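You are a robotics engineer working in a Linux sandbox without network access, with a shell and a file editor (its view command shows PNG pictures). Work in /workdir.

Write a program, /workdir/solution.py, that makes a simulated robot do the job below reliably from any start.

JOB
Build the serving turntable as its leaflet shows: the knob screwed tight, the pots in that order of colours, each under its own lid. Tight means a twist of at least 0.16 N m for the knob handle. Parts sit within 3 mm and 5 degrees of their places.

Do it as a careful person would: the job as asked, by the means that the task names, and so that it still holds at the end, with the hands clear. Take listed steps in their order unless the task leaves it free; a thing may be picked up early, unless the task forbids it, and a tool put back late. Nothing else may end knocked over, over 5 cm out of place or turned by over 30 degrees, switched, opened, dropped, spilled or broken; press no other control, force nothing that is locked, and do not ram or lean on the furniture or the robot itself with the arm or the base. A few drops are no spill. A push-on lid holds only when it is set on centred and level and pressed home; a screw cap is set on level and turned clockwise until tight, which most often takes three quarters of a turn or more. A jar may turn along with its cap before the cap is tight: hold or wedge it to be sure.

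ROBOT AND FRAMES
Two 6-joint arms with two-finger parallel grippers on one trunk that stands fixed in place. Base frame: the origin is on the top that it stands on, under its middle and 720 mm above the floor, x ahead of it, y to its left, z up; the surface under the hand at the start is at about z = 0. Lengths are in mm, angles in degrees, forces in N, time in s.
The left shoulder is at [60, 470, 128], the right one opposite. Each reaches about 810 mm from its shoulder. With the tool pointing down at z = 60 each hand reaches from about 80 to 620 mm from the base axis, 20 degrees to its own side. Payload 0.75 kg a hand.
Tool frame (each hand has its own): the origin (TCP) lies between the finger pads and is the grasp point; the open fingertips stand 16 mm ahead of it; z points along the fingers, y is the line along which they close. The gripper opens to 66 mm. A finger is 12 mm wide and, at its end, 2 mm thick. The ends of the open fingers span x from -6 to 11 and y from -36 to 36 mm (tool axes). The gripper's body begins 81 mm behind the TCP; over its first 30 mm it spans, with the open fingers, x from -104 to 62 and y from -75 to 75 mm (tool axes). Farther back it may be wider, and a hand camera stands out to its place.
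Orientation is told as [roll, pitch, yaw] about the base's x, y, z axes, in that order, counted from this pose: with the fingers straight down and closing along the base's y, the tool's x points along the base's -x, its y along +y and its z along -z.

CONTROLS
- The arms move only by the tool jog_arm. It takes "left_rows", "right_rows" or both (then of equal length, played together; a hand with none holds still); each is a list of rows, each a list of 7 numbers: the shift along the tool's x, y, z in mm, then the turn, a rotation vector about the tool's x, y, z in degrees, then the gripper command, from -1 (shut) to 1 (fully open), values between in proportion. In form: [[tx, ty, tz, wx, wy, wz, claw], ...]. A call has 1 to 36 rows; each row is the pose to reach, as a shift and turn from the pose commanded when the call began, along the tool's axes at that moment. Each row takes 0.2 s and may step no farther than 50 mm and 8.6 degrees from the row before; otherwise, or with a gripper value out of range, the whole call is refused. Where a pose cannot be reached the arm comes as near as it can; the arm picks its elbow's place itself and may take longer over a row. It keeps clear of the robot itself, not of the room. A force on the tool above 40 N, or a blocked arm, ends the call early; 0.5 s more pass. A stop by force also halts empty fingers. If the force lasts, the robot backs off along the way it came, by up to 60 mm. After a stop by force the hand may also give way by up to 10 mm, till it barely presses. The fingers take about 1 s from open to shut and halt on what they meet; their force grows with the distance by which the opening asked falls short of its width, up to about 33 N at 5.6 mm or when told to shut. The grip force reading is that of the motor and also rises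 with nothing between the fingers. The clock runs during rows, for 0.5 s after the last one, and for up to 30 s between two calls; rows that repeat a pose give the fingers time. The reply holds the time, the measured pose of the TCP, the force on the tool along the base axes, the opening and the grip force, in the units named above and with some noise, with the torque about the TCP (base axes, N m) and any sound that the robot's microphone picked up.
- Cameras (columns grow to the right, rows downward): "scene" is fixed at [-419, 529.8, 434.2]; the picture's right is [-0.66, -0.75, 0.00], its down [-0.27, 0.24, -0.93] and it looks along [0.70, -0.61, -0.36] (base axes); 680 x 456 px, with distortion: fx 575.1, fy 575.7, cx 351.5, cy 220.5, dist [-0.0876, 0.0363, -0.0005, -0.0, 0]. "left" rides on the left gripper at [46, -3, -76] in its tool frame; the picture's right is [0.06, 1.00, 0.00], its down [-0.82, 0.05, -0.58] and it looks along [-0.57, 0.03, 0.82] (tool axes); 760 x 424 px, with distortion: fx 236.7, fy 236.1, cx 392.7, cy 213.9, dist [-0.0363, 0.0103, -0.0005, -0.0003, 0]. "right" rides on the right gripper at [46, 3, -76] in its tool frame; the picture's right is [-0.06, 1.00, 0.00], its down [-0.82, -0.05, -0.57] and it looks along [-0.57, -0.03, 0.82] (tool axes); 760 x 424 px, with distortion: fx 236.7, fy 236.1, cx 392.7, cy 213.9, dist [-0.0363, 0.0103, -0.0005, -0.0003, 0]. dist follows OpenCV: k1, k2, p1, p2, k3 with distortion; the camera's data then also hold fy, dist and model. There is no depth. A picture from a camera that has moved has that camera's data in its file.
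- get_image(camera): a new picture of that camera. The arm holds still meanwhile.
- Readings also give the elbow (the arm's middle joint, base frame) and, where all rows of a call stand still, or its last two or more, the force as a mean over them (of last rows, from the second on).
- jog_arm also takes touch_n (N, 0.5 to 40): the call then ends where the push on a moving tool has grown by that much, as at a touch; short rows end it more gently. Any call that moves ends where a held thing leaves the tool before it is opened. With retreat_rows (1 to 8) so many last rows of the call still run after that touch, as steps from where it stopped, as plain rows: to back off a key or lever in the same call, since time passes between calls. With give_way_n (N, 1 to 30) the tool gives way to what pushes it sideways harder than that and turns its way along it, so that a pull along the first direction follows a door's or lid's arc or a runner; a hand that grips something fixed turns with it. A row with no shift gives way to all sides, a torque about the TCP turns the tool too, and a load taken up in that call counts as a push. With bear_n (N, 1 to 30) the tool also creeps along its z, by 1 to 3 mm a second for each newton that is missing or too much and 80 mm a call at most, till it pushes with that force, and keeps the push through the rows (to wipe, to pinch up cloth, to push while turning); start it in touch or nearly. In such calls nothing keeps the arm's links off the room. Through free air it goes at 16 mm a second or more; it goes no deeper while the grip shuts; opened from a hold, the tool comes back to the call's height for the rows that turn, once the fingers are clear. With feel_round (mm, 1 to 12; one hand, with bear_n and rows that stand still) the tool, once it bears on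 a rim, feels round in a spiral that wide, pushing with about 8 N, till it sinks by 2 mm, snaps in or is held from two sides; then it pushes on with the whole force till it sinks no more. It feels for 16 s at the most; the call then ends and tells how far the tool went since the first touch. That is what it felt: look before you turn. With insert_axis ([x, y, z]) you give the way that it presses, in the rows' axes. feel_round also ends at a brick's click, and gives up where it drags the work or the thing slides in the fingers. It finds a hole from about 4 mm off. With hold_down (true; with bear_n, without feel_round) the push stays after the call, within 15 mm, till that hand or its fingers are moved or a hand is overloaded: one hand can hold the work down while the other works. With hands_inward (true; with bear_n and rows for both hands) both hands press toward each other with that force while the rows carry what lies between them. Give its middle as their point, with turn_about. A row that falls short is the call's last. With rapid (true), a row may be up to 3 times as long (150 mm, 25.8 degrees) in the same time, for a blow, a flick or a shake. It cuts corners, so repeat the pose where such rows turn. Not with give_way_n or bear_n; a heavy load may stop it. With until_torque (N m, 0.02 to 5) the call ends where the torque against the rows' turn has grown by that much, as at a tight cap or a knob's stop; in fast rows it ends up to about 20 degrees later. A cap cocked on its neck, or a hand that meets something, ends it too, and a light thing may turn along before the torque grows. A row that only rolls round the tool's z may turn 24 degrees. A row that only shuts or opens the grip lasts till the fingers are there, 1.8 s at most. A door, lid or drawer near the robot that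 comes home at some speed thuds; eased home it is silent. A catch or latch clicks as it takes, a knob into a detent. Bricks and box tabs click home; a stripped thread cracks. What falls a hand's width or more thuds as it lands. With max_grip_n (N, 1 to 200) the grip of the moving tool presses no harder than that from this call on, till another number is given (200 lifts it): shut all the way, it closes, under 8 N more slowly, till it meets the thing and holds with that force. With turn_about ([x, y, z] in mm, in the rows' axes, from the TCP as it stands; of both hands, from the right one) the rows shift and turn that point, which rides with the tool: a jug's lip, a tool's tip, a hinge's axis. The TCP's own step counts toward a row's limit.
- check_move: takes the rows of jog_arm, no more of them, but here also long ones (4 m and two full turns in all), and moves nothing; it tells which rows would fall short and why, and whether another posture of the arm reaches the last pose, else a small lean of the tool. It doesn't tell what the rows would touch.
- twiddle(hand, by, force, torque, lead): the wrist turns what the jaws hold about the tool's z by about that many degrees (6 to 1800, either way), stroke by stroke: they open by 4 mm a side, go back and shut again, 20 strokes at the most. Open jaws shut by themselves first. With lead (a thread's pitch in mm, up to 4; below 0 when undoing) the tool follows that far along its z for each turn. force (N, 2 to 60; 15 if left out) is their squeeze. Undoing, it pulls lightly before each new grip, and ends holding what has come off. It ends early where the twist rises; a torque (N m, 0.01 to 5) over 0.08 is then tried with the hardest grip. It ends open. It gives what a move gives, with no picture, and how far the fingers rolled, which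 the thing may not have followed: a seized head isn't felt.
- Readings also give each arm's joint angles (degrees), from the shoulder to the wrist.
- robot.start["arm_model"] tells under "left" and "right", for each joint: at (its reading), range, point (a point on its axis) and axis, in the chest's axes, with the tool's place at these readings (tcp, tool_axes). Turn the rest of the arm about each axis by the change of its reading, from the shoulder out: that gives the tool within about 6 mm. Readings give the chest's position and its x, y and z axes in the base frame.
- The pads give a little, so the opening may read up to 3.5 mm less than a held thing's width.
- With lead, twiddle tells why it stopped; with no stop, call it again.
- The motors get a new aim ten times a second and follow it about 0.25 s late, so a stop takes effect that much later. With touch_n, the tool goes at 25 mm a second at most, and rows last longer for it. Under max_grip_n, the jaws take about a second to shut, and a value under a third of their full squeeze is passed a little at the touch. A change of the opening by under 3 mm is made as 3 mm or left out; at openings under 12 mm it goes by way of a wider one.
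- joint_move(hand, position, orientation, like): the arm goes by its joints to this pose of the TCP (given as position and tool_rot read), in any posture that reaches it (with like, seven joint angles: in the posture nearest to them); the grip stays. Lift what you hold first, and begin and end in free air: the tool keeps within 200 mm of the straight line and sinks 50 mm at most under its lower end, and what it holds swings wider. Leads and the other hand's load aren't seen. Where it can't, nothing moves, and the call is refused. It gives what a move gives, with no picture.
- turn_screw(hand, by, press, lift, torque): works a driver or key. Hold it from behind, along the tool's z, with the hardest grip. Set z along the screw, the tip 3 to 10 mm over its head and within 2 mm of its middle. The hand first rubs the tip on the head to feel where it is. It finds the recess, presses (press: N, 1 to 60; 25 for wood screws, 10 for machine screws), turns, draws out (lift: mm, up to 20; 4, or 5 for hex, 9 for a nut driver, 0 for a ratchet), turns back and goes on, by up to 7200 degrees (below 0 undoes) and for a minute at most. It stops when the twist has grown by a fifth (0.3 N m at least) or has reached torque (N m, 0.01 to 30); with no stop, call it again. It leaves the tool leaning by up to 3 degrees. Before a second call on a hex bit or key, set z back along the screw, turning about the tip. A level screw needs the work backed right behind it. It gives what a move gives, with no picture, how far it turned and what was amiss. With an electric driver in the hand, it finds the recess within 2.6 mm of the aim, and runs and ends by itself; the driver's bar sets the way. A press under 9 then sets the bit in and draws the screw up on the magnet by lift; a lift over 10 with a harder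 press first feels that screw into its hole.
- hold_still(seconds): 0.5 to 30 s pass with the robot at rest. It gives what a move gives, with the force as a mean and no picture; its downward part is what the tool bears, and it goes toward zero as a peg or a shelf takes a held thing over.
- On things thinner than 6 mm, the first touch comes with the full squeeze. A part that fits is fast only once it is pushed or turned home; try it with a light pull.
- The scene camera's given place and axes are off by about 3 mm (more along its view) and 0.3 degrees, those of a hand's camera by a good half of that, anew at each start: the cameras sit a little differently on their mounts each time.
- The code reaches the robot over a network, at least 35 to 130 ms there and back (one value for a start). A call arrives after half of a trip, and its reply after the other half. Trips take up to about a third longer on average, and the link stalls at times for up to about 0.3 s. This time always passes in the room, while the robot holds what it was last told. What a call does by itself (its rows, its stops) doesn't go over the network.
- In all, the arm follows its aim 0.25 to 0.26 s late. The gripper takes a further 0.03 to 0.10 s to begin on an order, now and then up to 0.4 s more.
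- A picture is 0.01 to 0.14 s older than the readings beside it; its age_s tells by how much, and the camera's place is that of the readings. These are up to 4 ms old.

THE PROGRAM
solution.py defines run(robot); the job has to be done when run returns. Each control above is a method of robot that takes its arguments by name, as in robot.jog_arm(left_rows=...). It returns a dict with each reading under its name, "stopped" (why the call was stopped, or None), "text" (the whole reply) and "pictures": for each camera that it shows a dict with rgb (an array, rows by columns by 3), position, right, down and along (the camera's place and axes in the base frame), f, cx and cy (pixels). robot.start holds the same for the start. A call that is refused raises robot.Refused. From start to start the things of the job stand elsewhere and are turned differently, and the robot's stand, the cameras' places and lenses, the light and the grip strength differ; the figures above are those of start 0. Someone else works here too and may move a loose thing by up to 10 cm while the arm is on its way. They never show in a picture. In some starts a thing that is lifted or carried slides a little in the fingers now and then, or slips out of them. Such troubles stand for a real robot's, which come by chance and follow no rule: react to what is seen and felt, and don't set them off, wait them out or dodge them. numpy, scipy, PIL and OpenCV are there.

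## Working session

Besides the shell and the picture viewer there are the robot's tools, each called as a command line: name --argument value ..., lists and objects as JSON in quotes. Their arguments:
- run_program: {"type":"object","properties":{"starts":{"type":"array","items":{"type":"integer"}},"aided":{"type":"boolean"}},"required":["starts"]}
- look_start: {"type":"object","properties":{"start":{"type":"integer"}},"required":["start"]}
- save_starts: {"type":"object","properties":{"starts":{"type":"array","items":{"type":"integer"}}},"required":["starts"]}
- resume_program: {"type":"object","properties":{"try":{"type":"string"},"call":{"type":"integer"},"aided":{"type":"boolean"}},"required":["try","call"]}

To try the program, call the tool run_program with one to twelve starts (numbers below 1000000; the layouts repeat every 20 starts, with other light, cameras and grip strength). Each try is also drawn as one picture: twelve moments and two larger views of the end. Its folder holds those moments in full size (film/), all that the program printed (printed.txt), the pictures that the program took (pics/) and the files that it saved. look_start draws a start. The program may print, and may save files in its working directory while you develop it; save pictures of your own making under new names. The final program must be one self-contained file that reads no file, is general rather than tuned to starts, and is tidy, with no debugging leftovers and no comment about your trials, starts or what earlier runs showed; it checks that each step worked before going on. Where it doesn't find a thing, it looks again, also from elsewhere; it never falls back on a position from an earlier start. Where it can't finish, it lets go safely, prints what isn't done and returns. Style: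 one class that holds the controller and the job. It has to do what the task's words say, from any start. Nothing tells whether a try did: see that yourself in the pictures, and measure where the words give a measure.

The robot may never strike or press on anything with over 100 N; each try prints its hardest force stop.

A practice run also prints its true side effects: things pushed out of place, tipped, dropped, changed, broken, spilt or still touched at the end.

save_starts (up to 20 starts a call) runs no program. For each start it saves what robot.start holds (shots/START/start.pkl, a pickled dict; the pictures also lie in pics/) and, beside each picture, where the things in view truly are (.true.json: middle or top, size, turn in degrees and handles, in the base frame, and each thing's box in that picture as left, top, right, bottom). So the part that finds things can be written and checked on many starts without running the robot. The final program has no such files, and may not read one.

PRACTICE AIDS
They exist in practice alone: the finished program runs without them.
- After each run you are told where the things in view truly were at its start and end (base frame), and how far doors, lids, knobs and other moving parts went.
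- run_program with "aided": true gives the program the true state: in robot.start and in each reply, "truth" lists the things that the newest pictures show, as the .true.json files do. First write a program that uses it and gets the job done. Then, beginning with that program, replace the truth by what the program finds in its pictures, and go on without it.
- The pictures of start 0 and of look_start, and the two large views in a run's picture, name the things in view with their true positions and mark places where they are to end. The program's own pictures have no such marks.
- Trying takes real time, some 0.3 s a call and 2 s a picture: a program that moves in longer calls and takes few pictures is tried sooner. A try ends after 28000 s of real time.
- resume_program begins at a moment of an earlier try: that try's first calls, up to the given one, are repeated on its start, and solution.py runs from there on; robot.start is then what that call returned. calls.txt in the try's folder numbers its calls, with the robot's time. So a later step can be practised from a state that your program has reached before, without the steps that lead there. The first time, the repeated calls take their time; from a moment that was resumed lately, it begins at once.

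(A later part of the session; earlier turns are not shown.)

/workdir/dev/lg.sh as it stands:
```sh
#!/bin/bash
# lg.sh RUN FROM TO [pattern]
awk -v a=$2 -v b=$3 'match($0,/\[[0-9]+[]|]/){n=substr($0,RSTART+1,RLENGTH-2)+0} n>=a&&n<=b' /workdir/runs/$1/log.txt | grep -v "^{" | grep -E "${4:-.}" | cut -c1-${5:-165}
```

run_program --starts '[2025,2026,2027,2028,2029,2030,2031,2032,2033,2034,2035,2036]'

```text
start 2025: the program ran to its end; ended at 833 s after 548 calls; force stops 0; side effects: none; picture: runs/051_start2025/film.png
truly, at the start (base frame, mm): turntable base middle [322.0, 10.0, 50.0], turned -94.0 degrees; steel ball middle [108.0, 308.0, 21.0], turned -87.0 degrees; steel ball middle [111.0, 256.0, 21.0], turned -87.0 degrees; steel ball middle [114.0, 204.0, 21.0], turned -87.0 degrees; steel ball middle [117.0, 152.0, 21.0], turned -87.0 degrees; steel ball middle [120.0, 100.0, 21.0], turned -87.0 degrees; steel ball middle [123.0, 48.0, 21.0], turned -87.0 degrees; platter middle [279.0, 255.0, 22.0], turned -91.0 degrees; relish pot middle [386.0, -148.0, 21.0], turned -93.0 degrees; pot lid middle [186.0, -351.0, 16.0], turned -69.0 degrees; relish pot middle [467.0, -186.0, 21.0], turned -94.0 degrees; pot lid middle [124.0, -151.0, 16.0], turned -56.0 degrees; relish pot middle [306.0, -179.0, 21.0], turned -74.0 degrees; pot lid middle [402.0, -382.0, 16.0], turned -105.0 degrees; relish pot middle [604.0, -213.0, 21.0], turned -55.0 degrees; relish pot middle [436.0, -286.0, 21.0], turned -92.0 degrees
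truly, at the end (base frame, mm): turntable base middle [311.0, -9.0, 50.0], turned -95.0 degrees; platter middle [311.0, -9.0, 64.0], turned -58.0 degrees; relish pot middle [291.0, 66.0, 73.0], turned 51.0 degrees; pot lid middle [291.0, 65.0, 102.0], turned 171.0 degrees; relish pot middle [235.0, -3.0, 73.0], turned -147.0 degrees; pot lid middle [234.0, -2.0, 102.0], turned 138.0 degrees; relish pot middle [281.0, -80.0, 73.0], turned -24.0 degrees; pot lid middle [281.0, -80.0, 102.0], turned -105.0 degrees; relish pot middle [369.0, -57.0, 73.0], turned 21.0 degrees; pot lid middle [369.0, -57.0, 102.0], turned -117.0 degrees; relish pot middle [375.0, 32.0, 73.0], turned 89.0 degrees; pot lid middle [375.0, 32.0, 102.0], turned 135.0 degrees; knob handle middle [311.0, -9.0, 114.0], turned -174.0 degrees; rosette middle [280.0, 530.0, 8.0], turned -90.0 degrees; rosette middle [220.0, 530.0, 8.0], turned -90.0 degrees; rosette middle [340.0, 530.0, 8.0], turned -90.0 degrees
[422] Setback: the red lid is not where it was
The turntable is built.

start 2026: the program ran to its end; ended at 788 s after 554 calls; force stops 0; side effects: none; picture: runs/051_start2026/film.png
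truly, at the start (base frame, mm): turntable base middle [331.0, -21.0, 50.0], turned -93.0 degrees; steel ball middle [135.0, 362.0, 21.0], turned -103.0 degrees; steel ball middle [123.0, 312.0, 21.0], turned -103.0 degrees; steel ball middle [112.0, 261.0, 21.0], turned -103.0 degrees; steel ball middle [100.0, 210.0, 21.0], turned -103.0 degrees; steel ball middle [89.0, 160.0, 21.0], turned -103.0 degrees; steel ball middle [77.0, 109.0, 21.0], turned -103.0 degrees; platter middle [345.0, 291.0, 22.0], turned -101.0 degrees; relish pot middle [415.0, -185.0, 21.0], turned -95.0 degrees; relish pot middle [493.0, -172.0, 21.0], turned -88.0 degrees; relish pot middle [297.0, -178.0, 21.0], turned -99.0 degrees; pot lid middle [225.0, -376.0, 16.0], turned -81.0 degrees; relish pot middle [527.0, -271.0, 21.0], turned -98.0 degrees; pot lid middle [209.0, -284.0, 16.0], turned -107.0 degrees; relish pot middle [427.0, -274.0, 21.0], turned -110.0 degrees; pot lid middle [319.0, -289.0, 16.0], turned -114.0 degrees
truly, at the end (base frame, mm): turntable base middle [325.0, -27.0, 50.0], turned -128.0 degrees; platter middle [325.0, -27.0, 64.0], turned -153.0 degrees; relish pot middle [401.0, -14.0, 73.0], turned 97.0 degrees; pot lid middle [400.0, -15.0, 102.0], turned -6.0 degrees; relish pot middle [338.0, 51.0, 73.0], turned 60.0 degrees; pot lid middle [337.0, 51.0, 102.0], turned 15.0 degrees; relish pot middle [257.0, 8.0, 73.0], turned -59.0 degrees; pot lid middle [258.0, 8.0, 102.0], turned -43.0 degrees; relish pot middle [271.0, -80.0, 73.0], turned -43.0 degrees; pot lid middle [271.0, -80.0, 102.0], turned -97.0 degrees; relish pot middle [361.0, -94.0, 73.0], turned -57.0 degrees; pot lid middle [361.0, -94.0, 102.0], turned 45.0 degrees; knob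 handle middle [325.0, -27.0, 114.0], turned 174.0 degrees; rosette middle [280.0, 530.0, 8.0], turned -90.0 degrees; rosette middle [220.0, 530.0, 8.0], turned -90.0 degrees; rosette middle [340.0, 530.0, 8.0], turned -90.0 degrees
The turntable is built.

start 2027: the program ran to its end; ended at 899 s after 608 calls; force stops 0; side effects: none; picture: runs/051_start2027/film.png
truly, at the start (base frame, mm): turntable base middle [345.0, 4.0, 50.0], turned -80.0 degrees; steel ball middle [92.0, 324.0, 21.0], turned -75.0 degrees; steel ball middle [105.0, 274.0, 21.0], turned -75.0 degrees; steel ball middle [119.0, 224.0, 21.0], turned -75.0 degrees; steel ball middle [133.0, 174.0, 21.0], turned -75.0 degrees; steel ball middle [147.0, 124.0, 21.0], turned -75.0 degrees; steel ball middle [161.0, 74.0, 21.0], turned -75.0 degrees; platter middle [333.0, 270.0, 22.0], turned -95.0 degrees; relish pot middle [401.0, -177.0, 21.0], turned -84.0 degrees; pot lid middle [142.0, -361.0, 16.0], turned -94.0 degrees; relish pot middle [527.0, -144.0, 21.0], turned -88.0 degrees; pot lid middle [123.0, -46.0, 16.0], turned -114.0 degrees; relish pot middle [303.0, -159.0, 21.0], turned -96.0 degrees; pot lid middle [237.0, -365.0, 16.0], turned -57.0 degrees; relish pot middle [516.0, -251.0, 21.0], turned -124.0 degrees; pot lid middle [142.0, -168.0, 16.0], turned -128.0 degrees
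truly, at the end (base frame, mm): turntable base middle [325.0, -12.0, 50.0], turned -120.0 degrees; platter middle [324.0, -12.0, 64.0], turned -133.0 degrees; relish pot middle [392.0, 26.0, 73.0], turned 94.0 degrees; pot lid middle [392.0, 27.0, 102.0], turned 133.0 degrees; relish pot middle [310.0, 65.0, 73.0], turned 150.0 degrees; pot lid middle [310.0, 65.0, 102.0], turned 85.0 degrees; relish pot middle [249.0, 0.0, 73.0], turned -173.0 degrees; pot lid middle [248.0, 0.0, 102.0], turned 177.0 degrees; relish pot middle [291.0, -80.0, 73.0], turned -64.0 degrees; pot lid middle [291.0, -80.0, 102.0], turned -172.0 degrees; relish pot middle [380.0, -64.0, 73.0], turned -30.0 degrees; pot lid middle [381.0, -65.0, 102.0], turned -80.0 degrees; knob handle middle [325.0, -12.0, 114.0], turned -21.0 degrees; rosette middle [280.0, 530.0, 8.0], turned -90.0 degrees; rosette middle [220.0, 530.0, 8.0], turned -90.0 degrees; rosette middle [340.0, 530.0, 8.0], turned -90.0 degrees
[385] Setback: the yellow pot is not where it was
  [550] jog_arm STOP stopped in row 5 (right hand): the held thing left the tool; the commanded pose is now the measured one
[551] Setback: the green lid has slipped out
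The turntable is built.

start 2028: the program ran to its end; ended at 914 s after 644 calls; force stops 3, the hardest at 42 N; side effects: none; picture: runs/051_start2028/film.png
truly, at the start (base frame, mm): turntable base middle [305.0, -5.0, 50.0], turned -77.0 degrees; steel ball middle [194.0, 442.0, 21.0], turned -92.0 degrees; steel ball middle [192.0, 390.0, 21.0], turned -92.0 degrees; steel ball middle [190.0, 338.0, 21.0], turned -92.0 degrees; steel ball middle [188.0, 286.0, 21.0], turned -92.0 degrees; steel ball middle [186.0, 234.0, 21.0], turned -92.0 degrees; steel ball middle [184.0, 182.0, 21.0], turned -92.0 degrees; platter middle [357.0, 284.0, 22.0], turned -92.0 degrees; relish pot middle [412.0, -176.0, 21.0], turned -88.0 degrees; relish pot middle [523.0, -180.0, 21.0], turned -84.0 degrees; pot lid middle [241.0, -186.0, 16.0], turned -87.0 degrees; relish pot middle [325.0, -181.0, 21.0], turned -85.0 degrees; pot lid middle [284.0, -372.0, 16.0], turned -91.0 degrees; relish pot middle [605.0, -177.0, 21.0], turned -103.0 degrees; pot lid middle [222.0, -280.0, 16.0], turned -66.0 degrees; relish pot middle [436.0, -256.0, 21.0], turned -96.0 degrees
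truly, at the end (base frame, mm): turntable base middle [301.0, -13.0, 50.0], turned -139.0 degrees; platter middle [300.0, -12.0, 64.0], turned 160.0 degrees; relish pot middle [364.0, 31.0, 73.0], turned -144.0 degrees; pot lid middle [363.0, 31.0, 102.0], turned 139.0 degrees; relish pot middle [279.0, 61.0, 73.0], turned -131.0 degrees; pot lid middle [279.0, 61.0, 102.0], turned 153.0 degrees; relish pot middle [224.0, -8.0, 73.0], turned -109.0 degrees; pot lid middle [224.0, -8.0, 102.0], turned 168.0 degrees; relish pot middle [275.0, -84.0, 73.0], turned -99.0 degrees; pot lid middle [274.0, -84.0, 102.0], turned -54.0 degrees; relish pot middle [361.0, -60.0, 73.0], turned -137.0 degrees; pot lid middle [362.0, -61.0, 102.0], turned -91.0 degrees; knob handle middle [301.0, -13.0, 114.0], turned -178.0 degrees; ball block middle [189.0, 308.0, 8.0], turned -92.0 degrees; rosette middle [280.0, 530.0, 8.0], turned -90.0 degrees; rosette middle [220.0, 530.0, 8.0], turned -90.0 degrees
  [191] jog_arm STOP stopped in row 2 (left hand): the force on the tool passed its limit at 40 N (the readings are from after the stop); the commanded pose is now the measured one
  [195] jog_arm STOP stopped in row 2 (left hand): the force on the tool passed its limit at 42 N (the readings are from after the stop); the commanded pose is now the measured one
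  [197] jog_arm STOP stopped in row 2 (left hand): the force on the tool passed its limit at 42 N (the readings are from after the stop); the commanded pose is now the measured one
  [447] jog_arm STOP stopped in row 5 (right hand): the held thing left the tool; the commanded pose is now the measured one
[448] Setback: the blue pot has slipped out
  [481] jog_arm STOP stopped in row 5 (right hand): the held thing left the tool; the commanded pose is now the measured one
[482] Setback: the blue pot has slipped out
  [556] jog_arm STOP stopped in row 7 (right hand): the held thing left the tool; the commanded pose is now the measured one
[557] Setback: the white lid has slipped out
The turntable is built.

start 2029: the program ran to its end; ended at 742 s after 526 calls; force stops 0; side effects: none; picture: runs/051_start2029/film.png
truly, at the start (base frame, mm): turntable base middle [275.0, -95.0, 50.0], turned -86.0 degrees; steel ball middle [158.0, 340.0, 21.0], turned -82.0 degrees; steel ball middle [165.0, 289.0, 21.0], turned -82.0 degrees; steel ball middle [171.0, 237.0, 21.0], turned -82.0 degrees; steel ball middle [178.0, 186.0, 21.0], turned -82.0 degrees; steel ball middle [185.0, 134.0, 21.0], turned -82.0 degrees; steel ball middle [192.0, 83.0, 21.0], turned -82.0 degrees; platter middle [350.0, 177.0, 22.0], turned -87.0 degrees; relish pot middle [407.0, -253.0, 21.0], turned -90.0 degrees; pot lid middle [196.0, -445.0, 16.0], turned -101.0 degrees; relish pot middle [436.0, -154.0, 21.0], turned -78.0 degrees; pot lid middle [162.0, -263.0, 16.0], turned -67.0 degrees; relish pot middle [323.0, -274.0, 21.0], turned -92.0 degrees; pot lid middle [291.0, -442.0, 16.0], turned -58.0 degrees; relish pot middle [489.0, -342.0, 21.0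], turned -84.0 degrees; pot lid middle [161.0, -356.0, 16.0], turned -93.0 degrees
truly, at the end (base frame, mm): turntable base middle [206.0, -66.0, 50.0], turned -86.0 degrees; platter middle [205.0, -68.0, 64.0], turned -117.0 degrees; relish pot middle [261.0, -11.0, 73.0], turned -45.0 degrees; pot lid middle [261.0, -11.0, 102.0], turned -15.0 degrees; relish pot middle [171.0, 3.0, 73.0], turned -41.0 degrees; pot lid middle [172.0, 2.0, 102.0], turned -34.0 degrees; relish pot middle [130.0, -78.0, 73.0], turned -78.0 degrees; pot lid middle [130.0, -78.0, 102.0], turned 25.0 degrees; relish pot middle [193.0, -143.0, 73.0], turned -33.0 degrees; pot lid middle [194.0, -143.0, 102.0], turned -74.0 degrees; relish pot middle [275.0, -101.0, 73.0], turned -81.0 degrees; pot lid middle [276.0, -101.0, 102.0], turned -62.0 degrees; knob handle middle [206.0, -66.0, 114.0], turned -137.0 degrees; rosette middle [280.0, 430.0, 8.0], turned -90.0 degrees; rosette middle [220.0, 430.0, 8.0], turned -90.0 degrees; rosette middle [340.0, 430.0, 8.0], turned -90.0 degrees
The turntable is built.

start 2030: the program ran to its end; ended at 782 s after 512 calls; force stops 0; side effects: none; picture: runs/051_start2030/film.png
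truly, at the start (base frame, mm): turntable base middle [345.0, -5.0, 50.0], turned -78.0 degrees; steel ball middle [94.0, 288.0, 21.0], turned -80.0 degrees; steel ball middle [103.0, 237.0, 21.0], turned -80.0 degrees; steel ball middle [112.0, 186.0, 21.0], turned -80.0 degrees; steel ball middle [121.0, 135.0, 21.0], turned -80.0 degrees; steel ball middle [131.0, 83.0, 21.0], turned -80.0 degrees; steel ball middle [140.0, 32.0, 21.0], turned -80.0 degrees; platter middle [333.0, 284.0, 22.0], turned -79.0 degrees; relish pot middle [390.0, -170.0, 21.0], turned -91.0 degrees; pot lid middle [208.0, -340.0, 16.0], turned -74.0 degrees; relish pot middle [528.0, -149.0, 21.0], turned -100.0 degrees; pot lid middle [235.0, -183.0, 16.0], turned -96.0 degrees; relish pot middle [315.0, -170.0, 21.0], turned -95.0 degrees; pot lid middle [363.0, -376.0, 16.0], turned -71.0 degrees; relish pot middle [509.0, -267.0, 21.0], turned -92.0 degrees; pot lid middle [95.0, -178.0, 16.0], turned -101.0 degrees
truly, at the end (base frame, mm): turntable base middle [331.0, -21.0, 50.0], turned -78.0 degrees; platter middle [330.0, -22.0, 64.0], turned -144.0 degrees; relish pot middle [403.0, 3.0, 73.0], turned -114.0 degrees; pot lid middle [403.0, 3.0, 102.0], turned 77.0 degrees; relish pot middle [331.0, 55.0, 73.0], turned 11.0 degrees; pot lid middle [331.0, 55.0, 102.0], turned 30.0 degrees; relish pot middle [259.0, 3.0, 73.0], turned -138.0 degrees; pot lid middle [258.0, 3.0, 102.0], turned -22.0 degrees; relish pot middle [285.0, -82.0, 73.0], turned -106.0 degrees; pot lid middle [286.0, -82.0, 102.0], turned -125.0 degrees; relish pot middle [376.0, -82.0, 73.0], turned -29.0 degrees; pot lid middle [376.0, -82.0, 102.0], turned 68.0 degrees; knob handle middle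 [331.0, -21.0, 114.0], turned -146.0 degrees; rosette middle [280.0, 530.0, 8.0], turned -90.0 degrees; rosette middle [220.0, 530.0, 8.0], turned -90.0 degrees; rosette middle [340.0, 530.0, 8.0], turned -90.0 degrees
The turntable is built.

start 2031: the program ran to its end; ended at 826 s after 532 calls; force stops 0; side effects: none; picture: runs/051_start2031/film.png
truly, at the start (base frame, mm): turntable base middle [369.0, -4.0, 50.0], turned -90.0 degrees; steel ball middle [159.0, 305.0, 21.0], turned -81.0 degrees; steel ball middle [167.0, 254.0, 21.0], turned -81.0 degrees; steel ball middle [175.0, 202.0, 21.0], turned -81.0 degrees; steel ball middle [183.0, 151.0, 21.0], turned -81.0 degrees; steel ball middle [191.0, 100.0, 21.0], turned -81.0 degrees; steel ball middle [199.0, 48.0, 21.0], turned -81.0 degrees; platter middle [352.0, 270.0, 22.0], turned -89.0 degrees; relish pot middle [399.0, -178.0, 21.0], turned -74.0 degrees; pot lid middle [146.0, -352.0, 16.0], turned -54.0 degrees; relish pot middle [540.0, -176.0, 21.0], turned -91.0 degrees; pot lid middle [152.0, -122.0, 16.0], turned -125.0 degrees; relish pot middle [298.0, -179.0, 21.0], turned -76.0 degrees; pot lid middle [239.0, -373.0, 16.0], turned -59.0 degrees; relish pot middle [510.0, -278.0, 21.0], turned -105.0 degrees; pot lid middle [186.0, -255.0, 16.0], turned -85.0 degrees
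truly, at the end (base frame, mm): turntable base middle [348.0, -28.0, 50.0], turned -100.0 degrees; platter middle [348.0, -28.0, 64.0], turned -149.0 degrees; relish pot middle [424.0, -10.0, 73.0], turned 27.0 degrees; pot lid middle [424.0, -9.0, 102.0], turned 83.0 degrees; relish pot middle [357.0, 50.0, 73.0], turned 100.0 degrees; pot lid middle [357.0, 51.0, 102.0], turned -18.0 degrees; relish pot middle [278.0, 2.0, 73.0], turned -32.0 degrees; pot lid middle [278.0, 2.0, 102.0], turned -23.0 degrees; relish pot middle [299.0, -86.0, 73.0], turned -71.0 degrees; pot lid middle [299.0, -86.0, 102.0], turned -86.0 degrees; relish pot middle [389.0, -92.0, 73.0], turned -46.0 degrees; pot lid middle [389.0, -92.0, 102.0], turned 70.0 degrees; knob handle middle [348.0, -28.0, 114.0], turned 7.0 degrees; rosette middle [280.0, 530.0, 8.0], turned -90.0 degrees; rosette middle [220.0, 530.0, 8.0], turned -90.0 degrees; rosette middle [340.0, 530.0, 8.0], turned -90.0 degrees
[187] Setback: the platter is not where it was
The turntable is built.

start 2032: the program ran to its end; ended at 777 s after 537 calls; force stops 0; side effects: none; picture: runs/051_start2032/film.png
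truly, at the start (base frame, mm): turntable base middle [350.0, -75.0, 50.0], turned -89.0 degrees; steel ball middle [169.0, 351.0, 21.0], turned -86.0 degrees; steel ball middle [172.0, 299.0, 21.0], turned -86.0 degrees; steel ball middle [176.0, 248.0, 21.0], turned -86.0 degrees; steel ball middle [180.0, 196.0, 21.0], turned -86.0 degrees; steel ball middle [183.0, 144.0, 21.0], turned -86.0 degrees; steel ball middle [187.0, 92.0, 21.0], turned -86.0 degrees; platter middle [341.0, 161.0, 22.0], turned -90.0 degrees; relish pot middle [414.0, -259.0, 21.0], turned -94.0 degrees; pot lid middle [211.0, -459.0, 16.0], turned -124.0 degrees; relish pot middle [519.0, -265.0, 21.0], turned -97.0 degrees; pot lid middle [169.0, -274.0, 16.0], turned -79.0 degrees; relish pot middle [324.0, -268.0, 21.0], turned -71.0 degrees; pot lid middle [299.0, -478.0, 16.0], turned -86.0 degrees; relish pot middle [552.0, -357.0, 21.0], turned -91.0 degrees; pot lid middle [210.0, -371.0, 16.0], turned -94.0 degrees
truly, at the end (base frame, mm): turntable base middle [351.0, -75.0, 50.0], turned -89.0 degrees; platter middle [352.0, -74.0, 64.0], turned 37.0 degrees; relish pot middle [278.0, -99.0, 73.0], turned 26.0 degrees; pot lid middle [277.0, -99.0, 102.0], turned 1.0 degrees; relish pot middle [352.0, -151.0, 73.0], turned 33.0 degrees; pot lid middle [353.0, -152.0, 102.0], turned -14.0 degrees; relish pot middle [425.0, -96.0, 73.0], turned 96.0 degrees; pot lid middle [425.0, -96.0, 102.0], turned 35.0 degrees; relish pot middle [394.0, -11.0, 73.0], turned 87.0 degrees; pot lid middle [393.0, -12.0, 102.0], turned -13.0 degrees; relish pot middle [304.0, -13.0, 73.0], turned 88.0 degrees; pot lid middle [304.0, -13.0, 102.0], turned -59.0 degrees; knob handle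 middle [351.0, -75.0, 114.0], turned -130.0 degrees; ball block middle [176.0, 219.0, 8.0], turned -87.0 degrees; ceiling leaflet middle [589.0, 490.0, 133.0], turned -90.0 degrees
The turntable is built.

start 2033: the program ran to its end; ended at 804 s after 543 calls; force stops 0; side effects: none; picture: runs/051_start2033/film.png
truly, at the start (base frame, mm): turntable base middle [327.0, -3.0, 50.0], turned -86.0 degrees; steel ball middle [133.0, 306.0, 21.0], turned -92.0 degrees; steel ball middle [132.0, 254.0, 21.0], turned -92.0 degrees; steel ball middle [130.0, 202.0, 21.0], turned -92.0 degrees; steel ball middle [128.0, 150.0, 21.0], turned -92.0 degrees; steel ball middle [126.0, 98.0, 21.0], turned -92.0 degrees; platter middle [351.0, 310.0, 22.0], turned -85.0 degrees; relish pot middle [409.0, -170.0, 21.0], turned -64.0 degrees; pot lid middle [132.0, -260.0, 16.0], turned -121.0 degrees; relish pot middle [499.0, -183.0, 21.0], turned -95.0 degrees; pot lid middle [109.0, -70.0, 16.0], turned -52.0 degrees; relish pot middle [315.0, -172.0, 21.0], turned -89.0 degrees; pot lid middle [222.0, -373.0, 16.0], turned -124.0 degrees; relish pot middle [533.0, -284.0, 21.0], turned -88.0 degrees; pot lid middle [229.0, -253.0, 16.0], turned -67.0 degrees; relish pot middle [401.0, -280.0, 21.0], turned -69.0 degrees
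truly, at the end (base frame, mm): turntable base middle [313.0, -15.0, 50.0], turned -145.0 degrees; platter middle [312.0, -14.0, 64.0], turned 143.0 degrees; relish pot middle [357.0, -77.0, 73.0], turned -26.0 degrees; pot lid middle [357.0, -77.0, 102.0], turned 8.0 degrees; relish pot middle [387.0, 6.0, 73.0], turned -24.0 degrees; pot lid middle [387.0, 6.0, 102.0], turned 53.0 degrees; relish pot middle [315.0, 63.0, 73.0], turned -29.0 degrees; pot lid middle [315.0, 64.0, 102.0], turned 26.0 degrees; relish pot middle [240.0, 10.0, 73.0], turned -85.0 degrees; pot lid middle [241.0, 10.0, 102.0], turned -50.0 degrees; relish pot middle [266.0, -75.0, 73.0], turned -88.0 degrees; pot lid middle [267.0, -74.0, 102.0], turned -71.0 degrees; knob handle middle [313.0, -15.0, 114.0], turned 23.0 degrees; rosette middle [280.0, 530.0, 8.0], turned -90.0 degrees; rosette middle [220.0, 530.0, 8.0], turned -90.0 degrees; rosette middle [340.0, 530.0, 8.0], turned -90.0 degrees
The turntable is built.

start 2034: the program ran to its end; ended at 883 s after 588 calls; force stops 0; side effects: none; picture: runs/051_start2034/film.png
truly, at the start (base frame, mm): turntable base middle [350.0, 2.0, 50.0], turned -90.0 degrees; steel ball middle [204.0, 292.0, 21.0], turned -113.0 degrees; steel ball middle [184.0, 244.0, 21.0], turned -113.0 degrees; steel ball middle [164.0, 196.0, 21.0], turned -113.0 degrees; steel ball middle [143.0, 148.0, 21.0], turned -113.0 degrees; steel ball middle [123.0, 100.0, 21.0], turned -113.0 degrees; steel ball middle [103.0, 52.0, 21.0], turned -113.0 degrees; platter middle [370.0, 259.0, 22.0], turned -90.0 degrees; relish pot middle [383.0, -174.0, 21.0], turned -91.0 degrees; pot lid middle [94.0, -316.0, 16.0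], turned -103.0 degrees; relish pot middle [488.0, -182.0, 21.0], turned -85.0 degrees; pot lid middle [143.0, -77.0, 16.0], turned -66.0 degrees; relish pot middle [298.0, -166.0, 21.0], turned -87.0 degrees; pot lid middle [247.0, -380.0, 16.0], turned -101.0 degrees; relish pot middle [523.0, -275.0, 21.0], turned -63.0 degrees; pot lid middle [207.0, -192.0, 16.0], turned -87.0 degrees
truly, at the end (base frame, mm): turntable base middle [330.0, -20.0, 50.0], turned -149.0 degrees; platter middle [329.0, -21.0, 64.0], turned -133.0 degrees; relish pot middle [397.0, 19.0, 73.0], turned 165.0 degrees; pot lid middle [398.0, 18.0, 102.0], turned 117.0 degrees; relish pot middle [314.0, 56.0, 73.0], turned -122.0 degrees; pot lid middle [315.0, 55.0, 102.0], turned 147.0 degrees; relish pot middle [254.0, -9.0, 73.0], turned -149.0 degrees; pot lid middle [255.0, -10.0, 102.0], turned 153.0 degrees; relish pot middle [299.0, -90.0, 73.0], turned 18.0 degrees; pot lid middle [298.0, -89.0, 102.0], turned -90.0 degrees; relish pot middle [387.0, -71.0, 73.0], turned -49.0 degrees; pot lid middle [387.0, -71.0, 102.0], turned -99.0 degrees; knob handle middle [330.0, -20.0, 114.0], turned 105.0 degrees; rosette middle [220.0, 530.0, 8.0], turned -90.0 degrees; ceiling beam middle [320.0, 591.0, 15.0], turned 0.0 degrees; ball block middle [153.0, 171.0, 8.0], turned -113.0 degrees
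The turntable is built.

start 2035: the program ran to its end; ended at 811 s after 566 calls; force stops 0; side effects: none; picture: runs/051_start2035/film.png
truly, at the start (base frame, mm): turntable base middle [322.0, 6.0, 50.0], turned -95.0 degrees; steel ball middle [22.0, 326.0, 21.0], turned -62.0 degrees; steel ball middle [46.0, 280.0, 21.0], turned -62.0 degrees; steel ball middle [71.0, 235.0, 21.0], turned -62.0 degrees; steel ball middle [96.0, 189.0, 21.0], turned -62.0 degrees; steel ball middle [120.0, 143.0, 21.0], turned -62.0 degrees; steel ball middle [145.0, 97.0, 21.0], turned -62.0 degrees; platter middle [338.0, 277.0, 22.0], turned -78.0 degrees; relish pot middle [397.0, -153.0, 21.0], turned -87.0 degrees; pot lid middle [198.0, -389.0, 16.0], turned -92.0 degrees; relish pot middle [488.0, -187.0, 21.0], turned -94.0 degrees; pot lid middle [133.0, -150.0, 16.0], turned -95.0 degrees; relish pot middle [295.0, -182.0, 21.0], turned -94.0 degrees; pot lid middle [297.0, -378.0, 16.0], turned -126.0 degrees; relish pot middle [499.0, -291.0, 21.0], turned -64.0 degrees; pot lid middle [168.0, -246.0, 16.0], turned -89.0 degrees
truly, at the end (base frame, mm): turntable base middle [313.0, -4.0, 50.0], turned -98.0 degrees; platter middle [314.0, -6.0, 64.0], turned -60.0 degrees; relish pot middle [299.0, 71.0, 73.0], turned 68.0 degrees; pot lid middle [299.0, 71.0, 102.0], turned 159.0 degrees; relish pot middle [237.0, 5.0, 73.0], turned -137.0 degrees; pot lid middle [237.0, 6.0, 102.0], turned 98.0 degrees; relish pot middle [283.0, -75.0, 73.0], turned -40.0 degrees; pot lid middle [283.0, -74.0, 102.0], turned -87.0 degrees; relish pot middle [370.0, -57.0, 73.0], turned 15.0 degrees; pot lid middle [370.0, -58.0, 102.0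], turned -100.0 degrees; relish pot middle [380.0, 33.0, 73.0], turned 82.0 degrees; pot lid middle [380.0, 34.0, 102.0], turned 155.0 degrees; knob handle middle [313.0, -4.0, 114.0], turned 39.0 degrees; rosette middle [280.0, 530.0, 8.0], turned -90.0 degrees; rosette middle [220.0, 530.0, 8.0], turned -90.0 degrees; rosette middle [340.0, 530.0, 8.0], turned -90.0 degrees
The turntable is built.

start 2036: the program ran to its end; ended at 815 s after 545 calls; force stops 0; side effects: none; picture: runs/051_start2036/film.png
truly, at the start (base frame, mm): turntable base middle [361.0, 9.0, 50.0], turned -94.0 degrees; steel ball middle [141.0, 321.0, 21.0], turned -105.0 degrees; steel ball middle [127.0, 270.0, 21.0], turned -105.0 degrees; steel ball middle [113.0, 220.0, 21.0], turned -105.0 degrees; steel ball middle [99.0, 170.0, 21.0], turned -105.0 degrees; steel ball middle [86.0, 120.0, 21.0], turned -105.0 degrees; steel ball middle [72.0, 70.0, 21.0], turned -105.0 degrees; platter middle [324.0, 273.0, 22.0], turned -74.0 degrees; relish pot middle [395.0, -163.0, 21.0], turned -81.0 degrees; pot lid middle [130.0, -269.0, 16.0], turned -95.0 degrees; relish pot middle [507.0, -166.0, 21.0], turned -94.0 degrees; pot lid middle [193.0, -73.0, 16.0], turned -80.0 degrees; relish pot middle [297.0, -148.0, 21.0], turned -84.0 degrees; pot lid middle [213.0, -367.0, 16.0], turned -100.0 degrees; relish pot middle [514.0, -300.0, 21.0], turned -63.0 degrees; pot lid middle [170.0, -168.0, 16.0], turned -111.0 degrees
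truly, at the end (base frame, mm): turntable base middle [324.0, -10.0, 50.0], turned 156.0 degrees; platter middle [324.0, -10.0, 64.0], turned -134.0 degrees; relish pot middle [312.0, 66.0, 73.0], turned 117.0 degrees; pot lid middle [313.0, 66.0, 102.0], turned 115.0 degrees; relish pot middle [249.0, 3.0, 73.0], turned 121.0 degrees; pot lid middle [250.0, 3.0, 102.0], turned 148.0 degrees; relish pot middle [290.0, -79.0, 73.0], turned -42.0 degrees; pot lid middle [290.0, -80.0, 102.0], turned -74.0 degrees; relish pot middle [379.0, -64.0, 73.0], turned 62.0 degrees; pot lid middle [379.0, -64.0, 102.0], turned -129.0 degrees; relish pot middle [392.0, 25.0, 73.0], turned 51.0 degrees; pot lid middle [392.0, 26.0, 102.0], turned 151.0 degrees; knob handle middle [324.0, -10.0, 114.0], turned -74.0 degrees; ceiling beam middle [320.0, 591.0, 15.0], turned 0.0 degrees; ceiling beam middle [320.0, 644.0, 15.0], turned 0.0 degrees; ball block middle [105.0, 194.0, 8.0], turned -105.0 degrees
[193] Setback: the platter is not where it was
The turntable is built.
```

```bash
cd /workdir/dev && python dg.py 051 | grep -v "grip \[\]" | cut -c1-330
```

```text
051_start2025 | 84:search 42 ; 422:!the red lid is not where it was ; 429:search 6
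   ins [] refused 0 []
   twist . . . . . . . * |50 0.22 True j6 7 z 138 ff 33.0 |27  False j6 32 z 138 ff 33.4
051_start2026 | 87:search 45
   ins [] refused 3 ['193']
   twist . . . . . . . * |50 0.22 True j6 7 z 136 ff 33.1 |27  False j6 33 z 136 ff 33.3
051_start2027 | 81:search 39 ; 385:!the yellow pot is not where it was ; 392:search 6 ; 550:STOP the held thing left the tool ; 551:!the green lid has slipped out ; 559:search 6
   ins ['241:knob s1', '480:yellow lid s1'] refused 2 ['510']
   twist . . . . . . . * |50 0.22 True j6 2 z 137 ff 33.3 |22  False j6 24 z 137 ff 33.3
   grip ['423:blue pot[0.6, 0.5, -16.8, 0.8, -0.7]', '521:white lid[1.1, 3.0, -1.5, 0.0, -0.2]']
051_start2028 | 84:search 42 ; 191:STOP the force on the tool passed ; 195:STOP the force on the tool passed ; 197:STOP the force on the tool passed ; 447:STOP the held thing left the tool ; 448:!the blue pot has slipped out ; 456:search 6 ; 481:STOP the held thing left the tool ; 482:!the blue pot has slipped out ; 490:search 6
   ins ['232:platter s1', '259:knob s1', '371:yellow pot s2'] refused 4 ['182']
   twist . . . . . . . * |50 0.22 True j6 13 z 138 ff 22.9 |33  False j6 47 z 138 ff 23.4
   grip ['227:platter[-1.0, -0.0, -4.7, -0.3, -0.2]']
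051_start2029 | 99:search 39
   ins [] refused 7 ['495', '501']
   twist . . . . . . . * |50 0.22 True j6 12 z 138 ff 27.2 |32  False j6 43 z 137 ff 27.2
051_start2030 | 78:search 36
   ins [] refused 0 []
   twist . . . . . . . * |50 0.22 True j6 6 z 138 ff 33.0 |26  False j6 32 z 138 ff 33.5
051_start2031 | 73:search 31 ; 187:!the platter is not where it was ; 194:search 6
   ins ['214:platter s1'] refused 0 []
   twist . . . . . . . * |50 0.22 True j6 3 z 138 ff 20.6 |23  False j6 27 z 138 ff 21.4
051_start2032 | 81:search 39
   ins ['384:red pot s1'] refused 0 []
   twist . . . . . . . * |50 0.22 True j6 4 z 138 ff 30.8 |24  False j6 29 z 138 ff 30.8
051_start2033 | 78:search 36
   ins ['199:platter s1', '487:white lid s1'] refused 4 ['163']
   twist . . . . . . . * |50 0.22 True j6 18 z 136 ff 25.2 |38  False j6 57 z 136 ff 24.9
051_start2034 | 81:search 39
   ins ['249:knob s1'] refused 0 []
   twist . . . . . . . * |50 0.22 True j6 6 z 139 ff 27.8 |26  False j6 32 z 139 ff 28.2
051_start2035 | 77:search 35
   ins ['212:knob s1'] refused 0 []
   twist . . . . . . . * |50 0.22 True j6 3 z 138 ff 32.7 |23  False j6 26 z 138 ff 33.1
051_start2036 | 84:search 42 ; 193:!the platter is not where it was ; 200:search 6
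   ins ['217:platter s1', '249:knob s1', '509:green lid s1'] refused 0 []
   twist . . . . . . . * |50 0.22 True j6 9 z 137 ff 33.2 |29  False j6 37 z 136 ff 33.0
```

```bash
cd /workdir/dev; ls; wc -l parts/*; ./lg.sh 051_start2028 176 205 '' 220
```

```text
__pycache__
an1.py
an2.py
build.py
c1.py
c2.py
chk_S.pkl
dg.py
e1.py
e2.py
e3.py
e4.py
ed.py
errfit.py
errfit2.py
exp1.py
exp10.py
exp11.py
exp12.py
exp13.py
exp14.py
exp15.py
exp2.py
exp3.py
exp4.py
exp5.py
exp6.py
exp7.py
exp8.py
exp9.py
fing.py
fing2.py
fing3.py
g1.py
g2.py
g3.py
g4.py
g5.py
geo.py
grips.pkl
job.py
k1.py
k2.py
k3.py
k4.py
k5.py
k6.py
k7.py
k8.py
kD.pkl
kin.py
lab.py
labels.pkl
leaf1.py
leaf_106.pkl
leaf_119.pkl
leaf_203.pkl
leaf_205.pkl
leaf_208.pkl
leaf_209.pkl
leaf_215.pkl
leaf_217.pkl
lg.sh
mont.py
off1.py
off2.py
off3.py
off4.py
off5.py
off6.py
p1.py
p2.py
p3.py
p4.py
parts
parts_020
parts_021
parts_026
parts_029
parts_044
posefit.py
poses_005_0.pkl
poses_005_3.pkl
poses_005_5.pkl
t1.py
t2.py
t20.py
t21.py
t22.py
t23.py
t24.py
t25.py
t26.py
t27.py
t3.py
t4.py
t5.py
tab.py
tilt.py
use.sh
views_106.pkl
views_119.pkl
views_203.pkl
views_205.pkl
views_208.pkl
views_209.pkl
views_215.pkl
views_217.pkl
vis0.py
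vw.py
  102 parts/a_geometry.py
  115 parts/b_arms.py
   92 parts/c_pictures.py
  312 parts/d_shapes.py
  128 parts/e_room.py
  898 parts/f_job.py
 1647 total
[176|230s] look left [237.5  16.1  81.5]
[176|230s]   see base [307.7  -1.9   0. ] seen 0.50 sup 0.83 like 0.49 tilt 0.1 d=[ 0.1 -0.1  0. ]
[178|234s] insert ball at [236.3  16.2  52.4] err [-1.2  0.2  7.6] rot [-0.   0.4 -0.1] w 18.2 F [-0.8, 0.6, -4.3] T [-0.17, 0.0, 0.03]
[178|234s]   inserted True
[181|236s] look left [236.7  15.1  81.8]
[181|236s]   see base [307.6  -1.9   0. ] seen 0.50 sup 0.83 like 0.55 tilt 0.1 d=[-0.  -0.2  0. ]
[181|236s]   see ball [234.4  20.2  22. ] seen 1.00 sup 0.76 like 0.87 tilt 0.0 d=[-1.5  0.   0. ]
=== STEP 181 placed 5 real 386
  [182] refused way row 22, 23, 24, 25, 26 (row 22: the arm would meet the robot's body; short by 37.0 mm and 0.0 degrees; no clea
  [183] refused way row 22, 23, 24, 25, 26 (row 22: the arm would meet the robot's body; short by 25.0 mm and 0.0 degrees; no clea
  [184] refused way row 23, 24, 25, 26, 27 (row 23: the arm would meet the robot's body; short by 36.0 mm and 0.0 degrees; no clea
  [185] refused way row 21, 22, 23, 24, 25, 26 (row 21: the arm would meet the robot's body; short by 6.0 mm and 0.0 degrees; no c
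[188|242s] look left [194.4 443.   69.8]
[188|242s]   see ball [190.5 443.5  10.9] seen 1.00 sup 0.76 like 0.85 tilt 0.0 d=[-0.3 -0.8 -0.1]
  [191] jog_arm STOP stopped in row 2 (left hand): the force on the tool passed its limit at 40 N (the readings are from after the stop); the commanded pose is now the measured one
  [195] jog_arm STOP stopped in row 2 (left hand): the force on the tool passed its limit at 42 N (the readings are from after the stop); the commanded pose is now the measured one
  [197] jog_arm STOP stopped in row 2 (left hand): the force on the tool passed its limit at 42 N (the readings are from after the stop); the commanded pose is now the measured one
[198|252s] shut on ball lean 9 j6 -0 in tool [ 5.4  0.4 14.5]
[199|254s]   width 18.2
[203|259s] look left [294.4  66.2  80. ]
[203|259s]   see base [307.3  -1.5   0. ] seen 0.23 sup 0.75 like 0.58 tilt 0.4 d=[-0.3  0.2  0. ]
```

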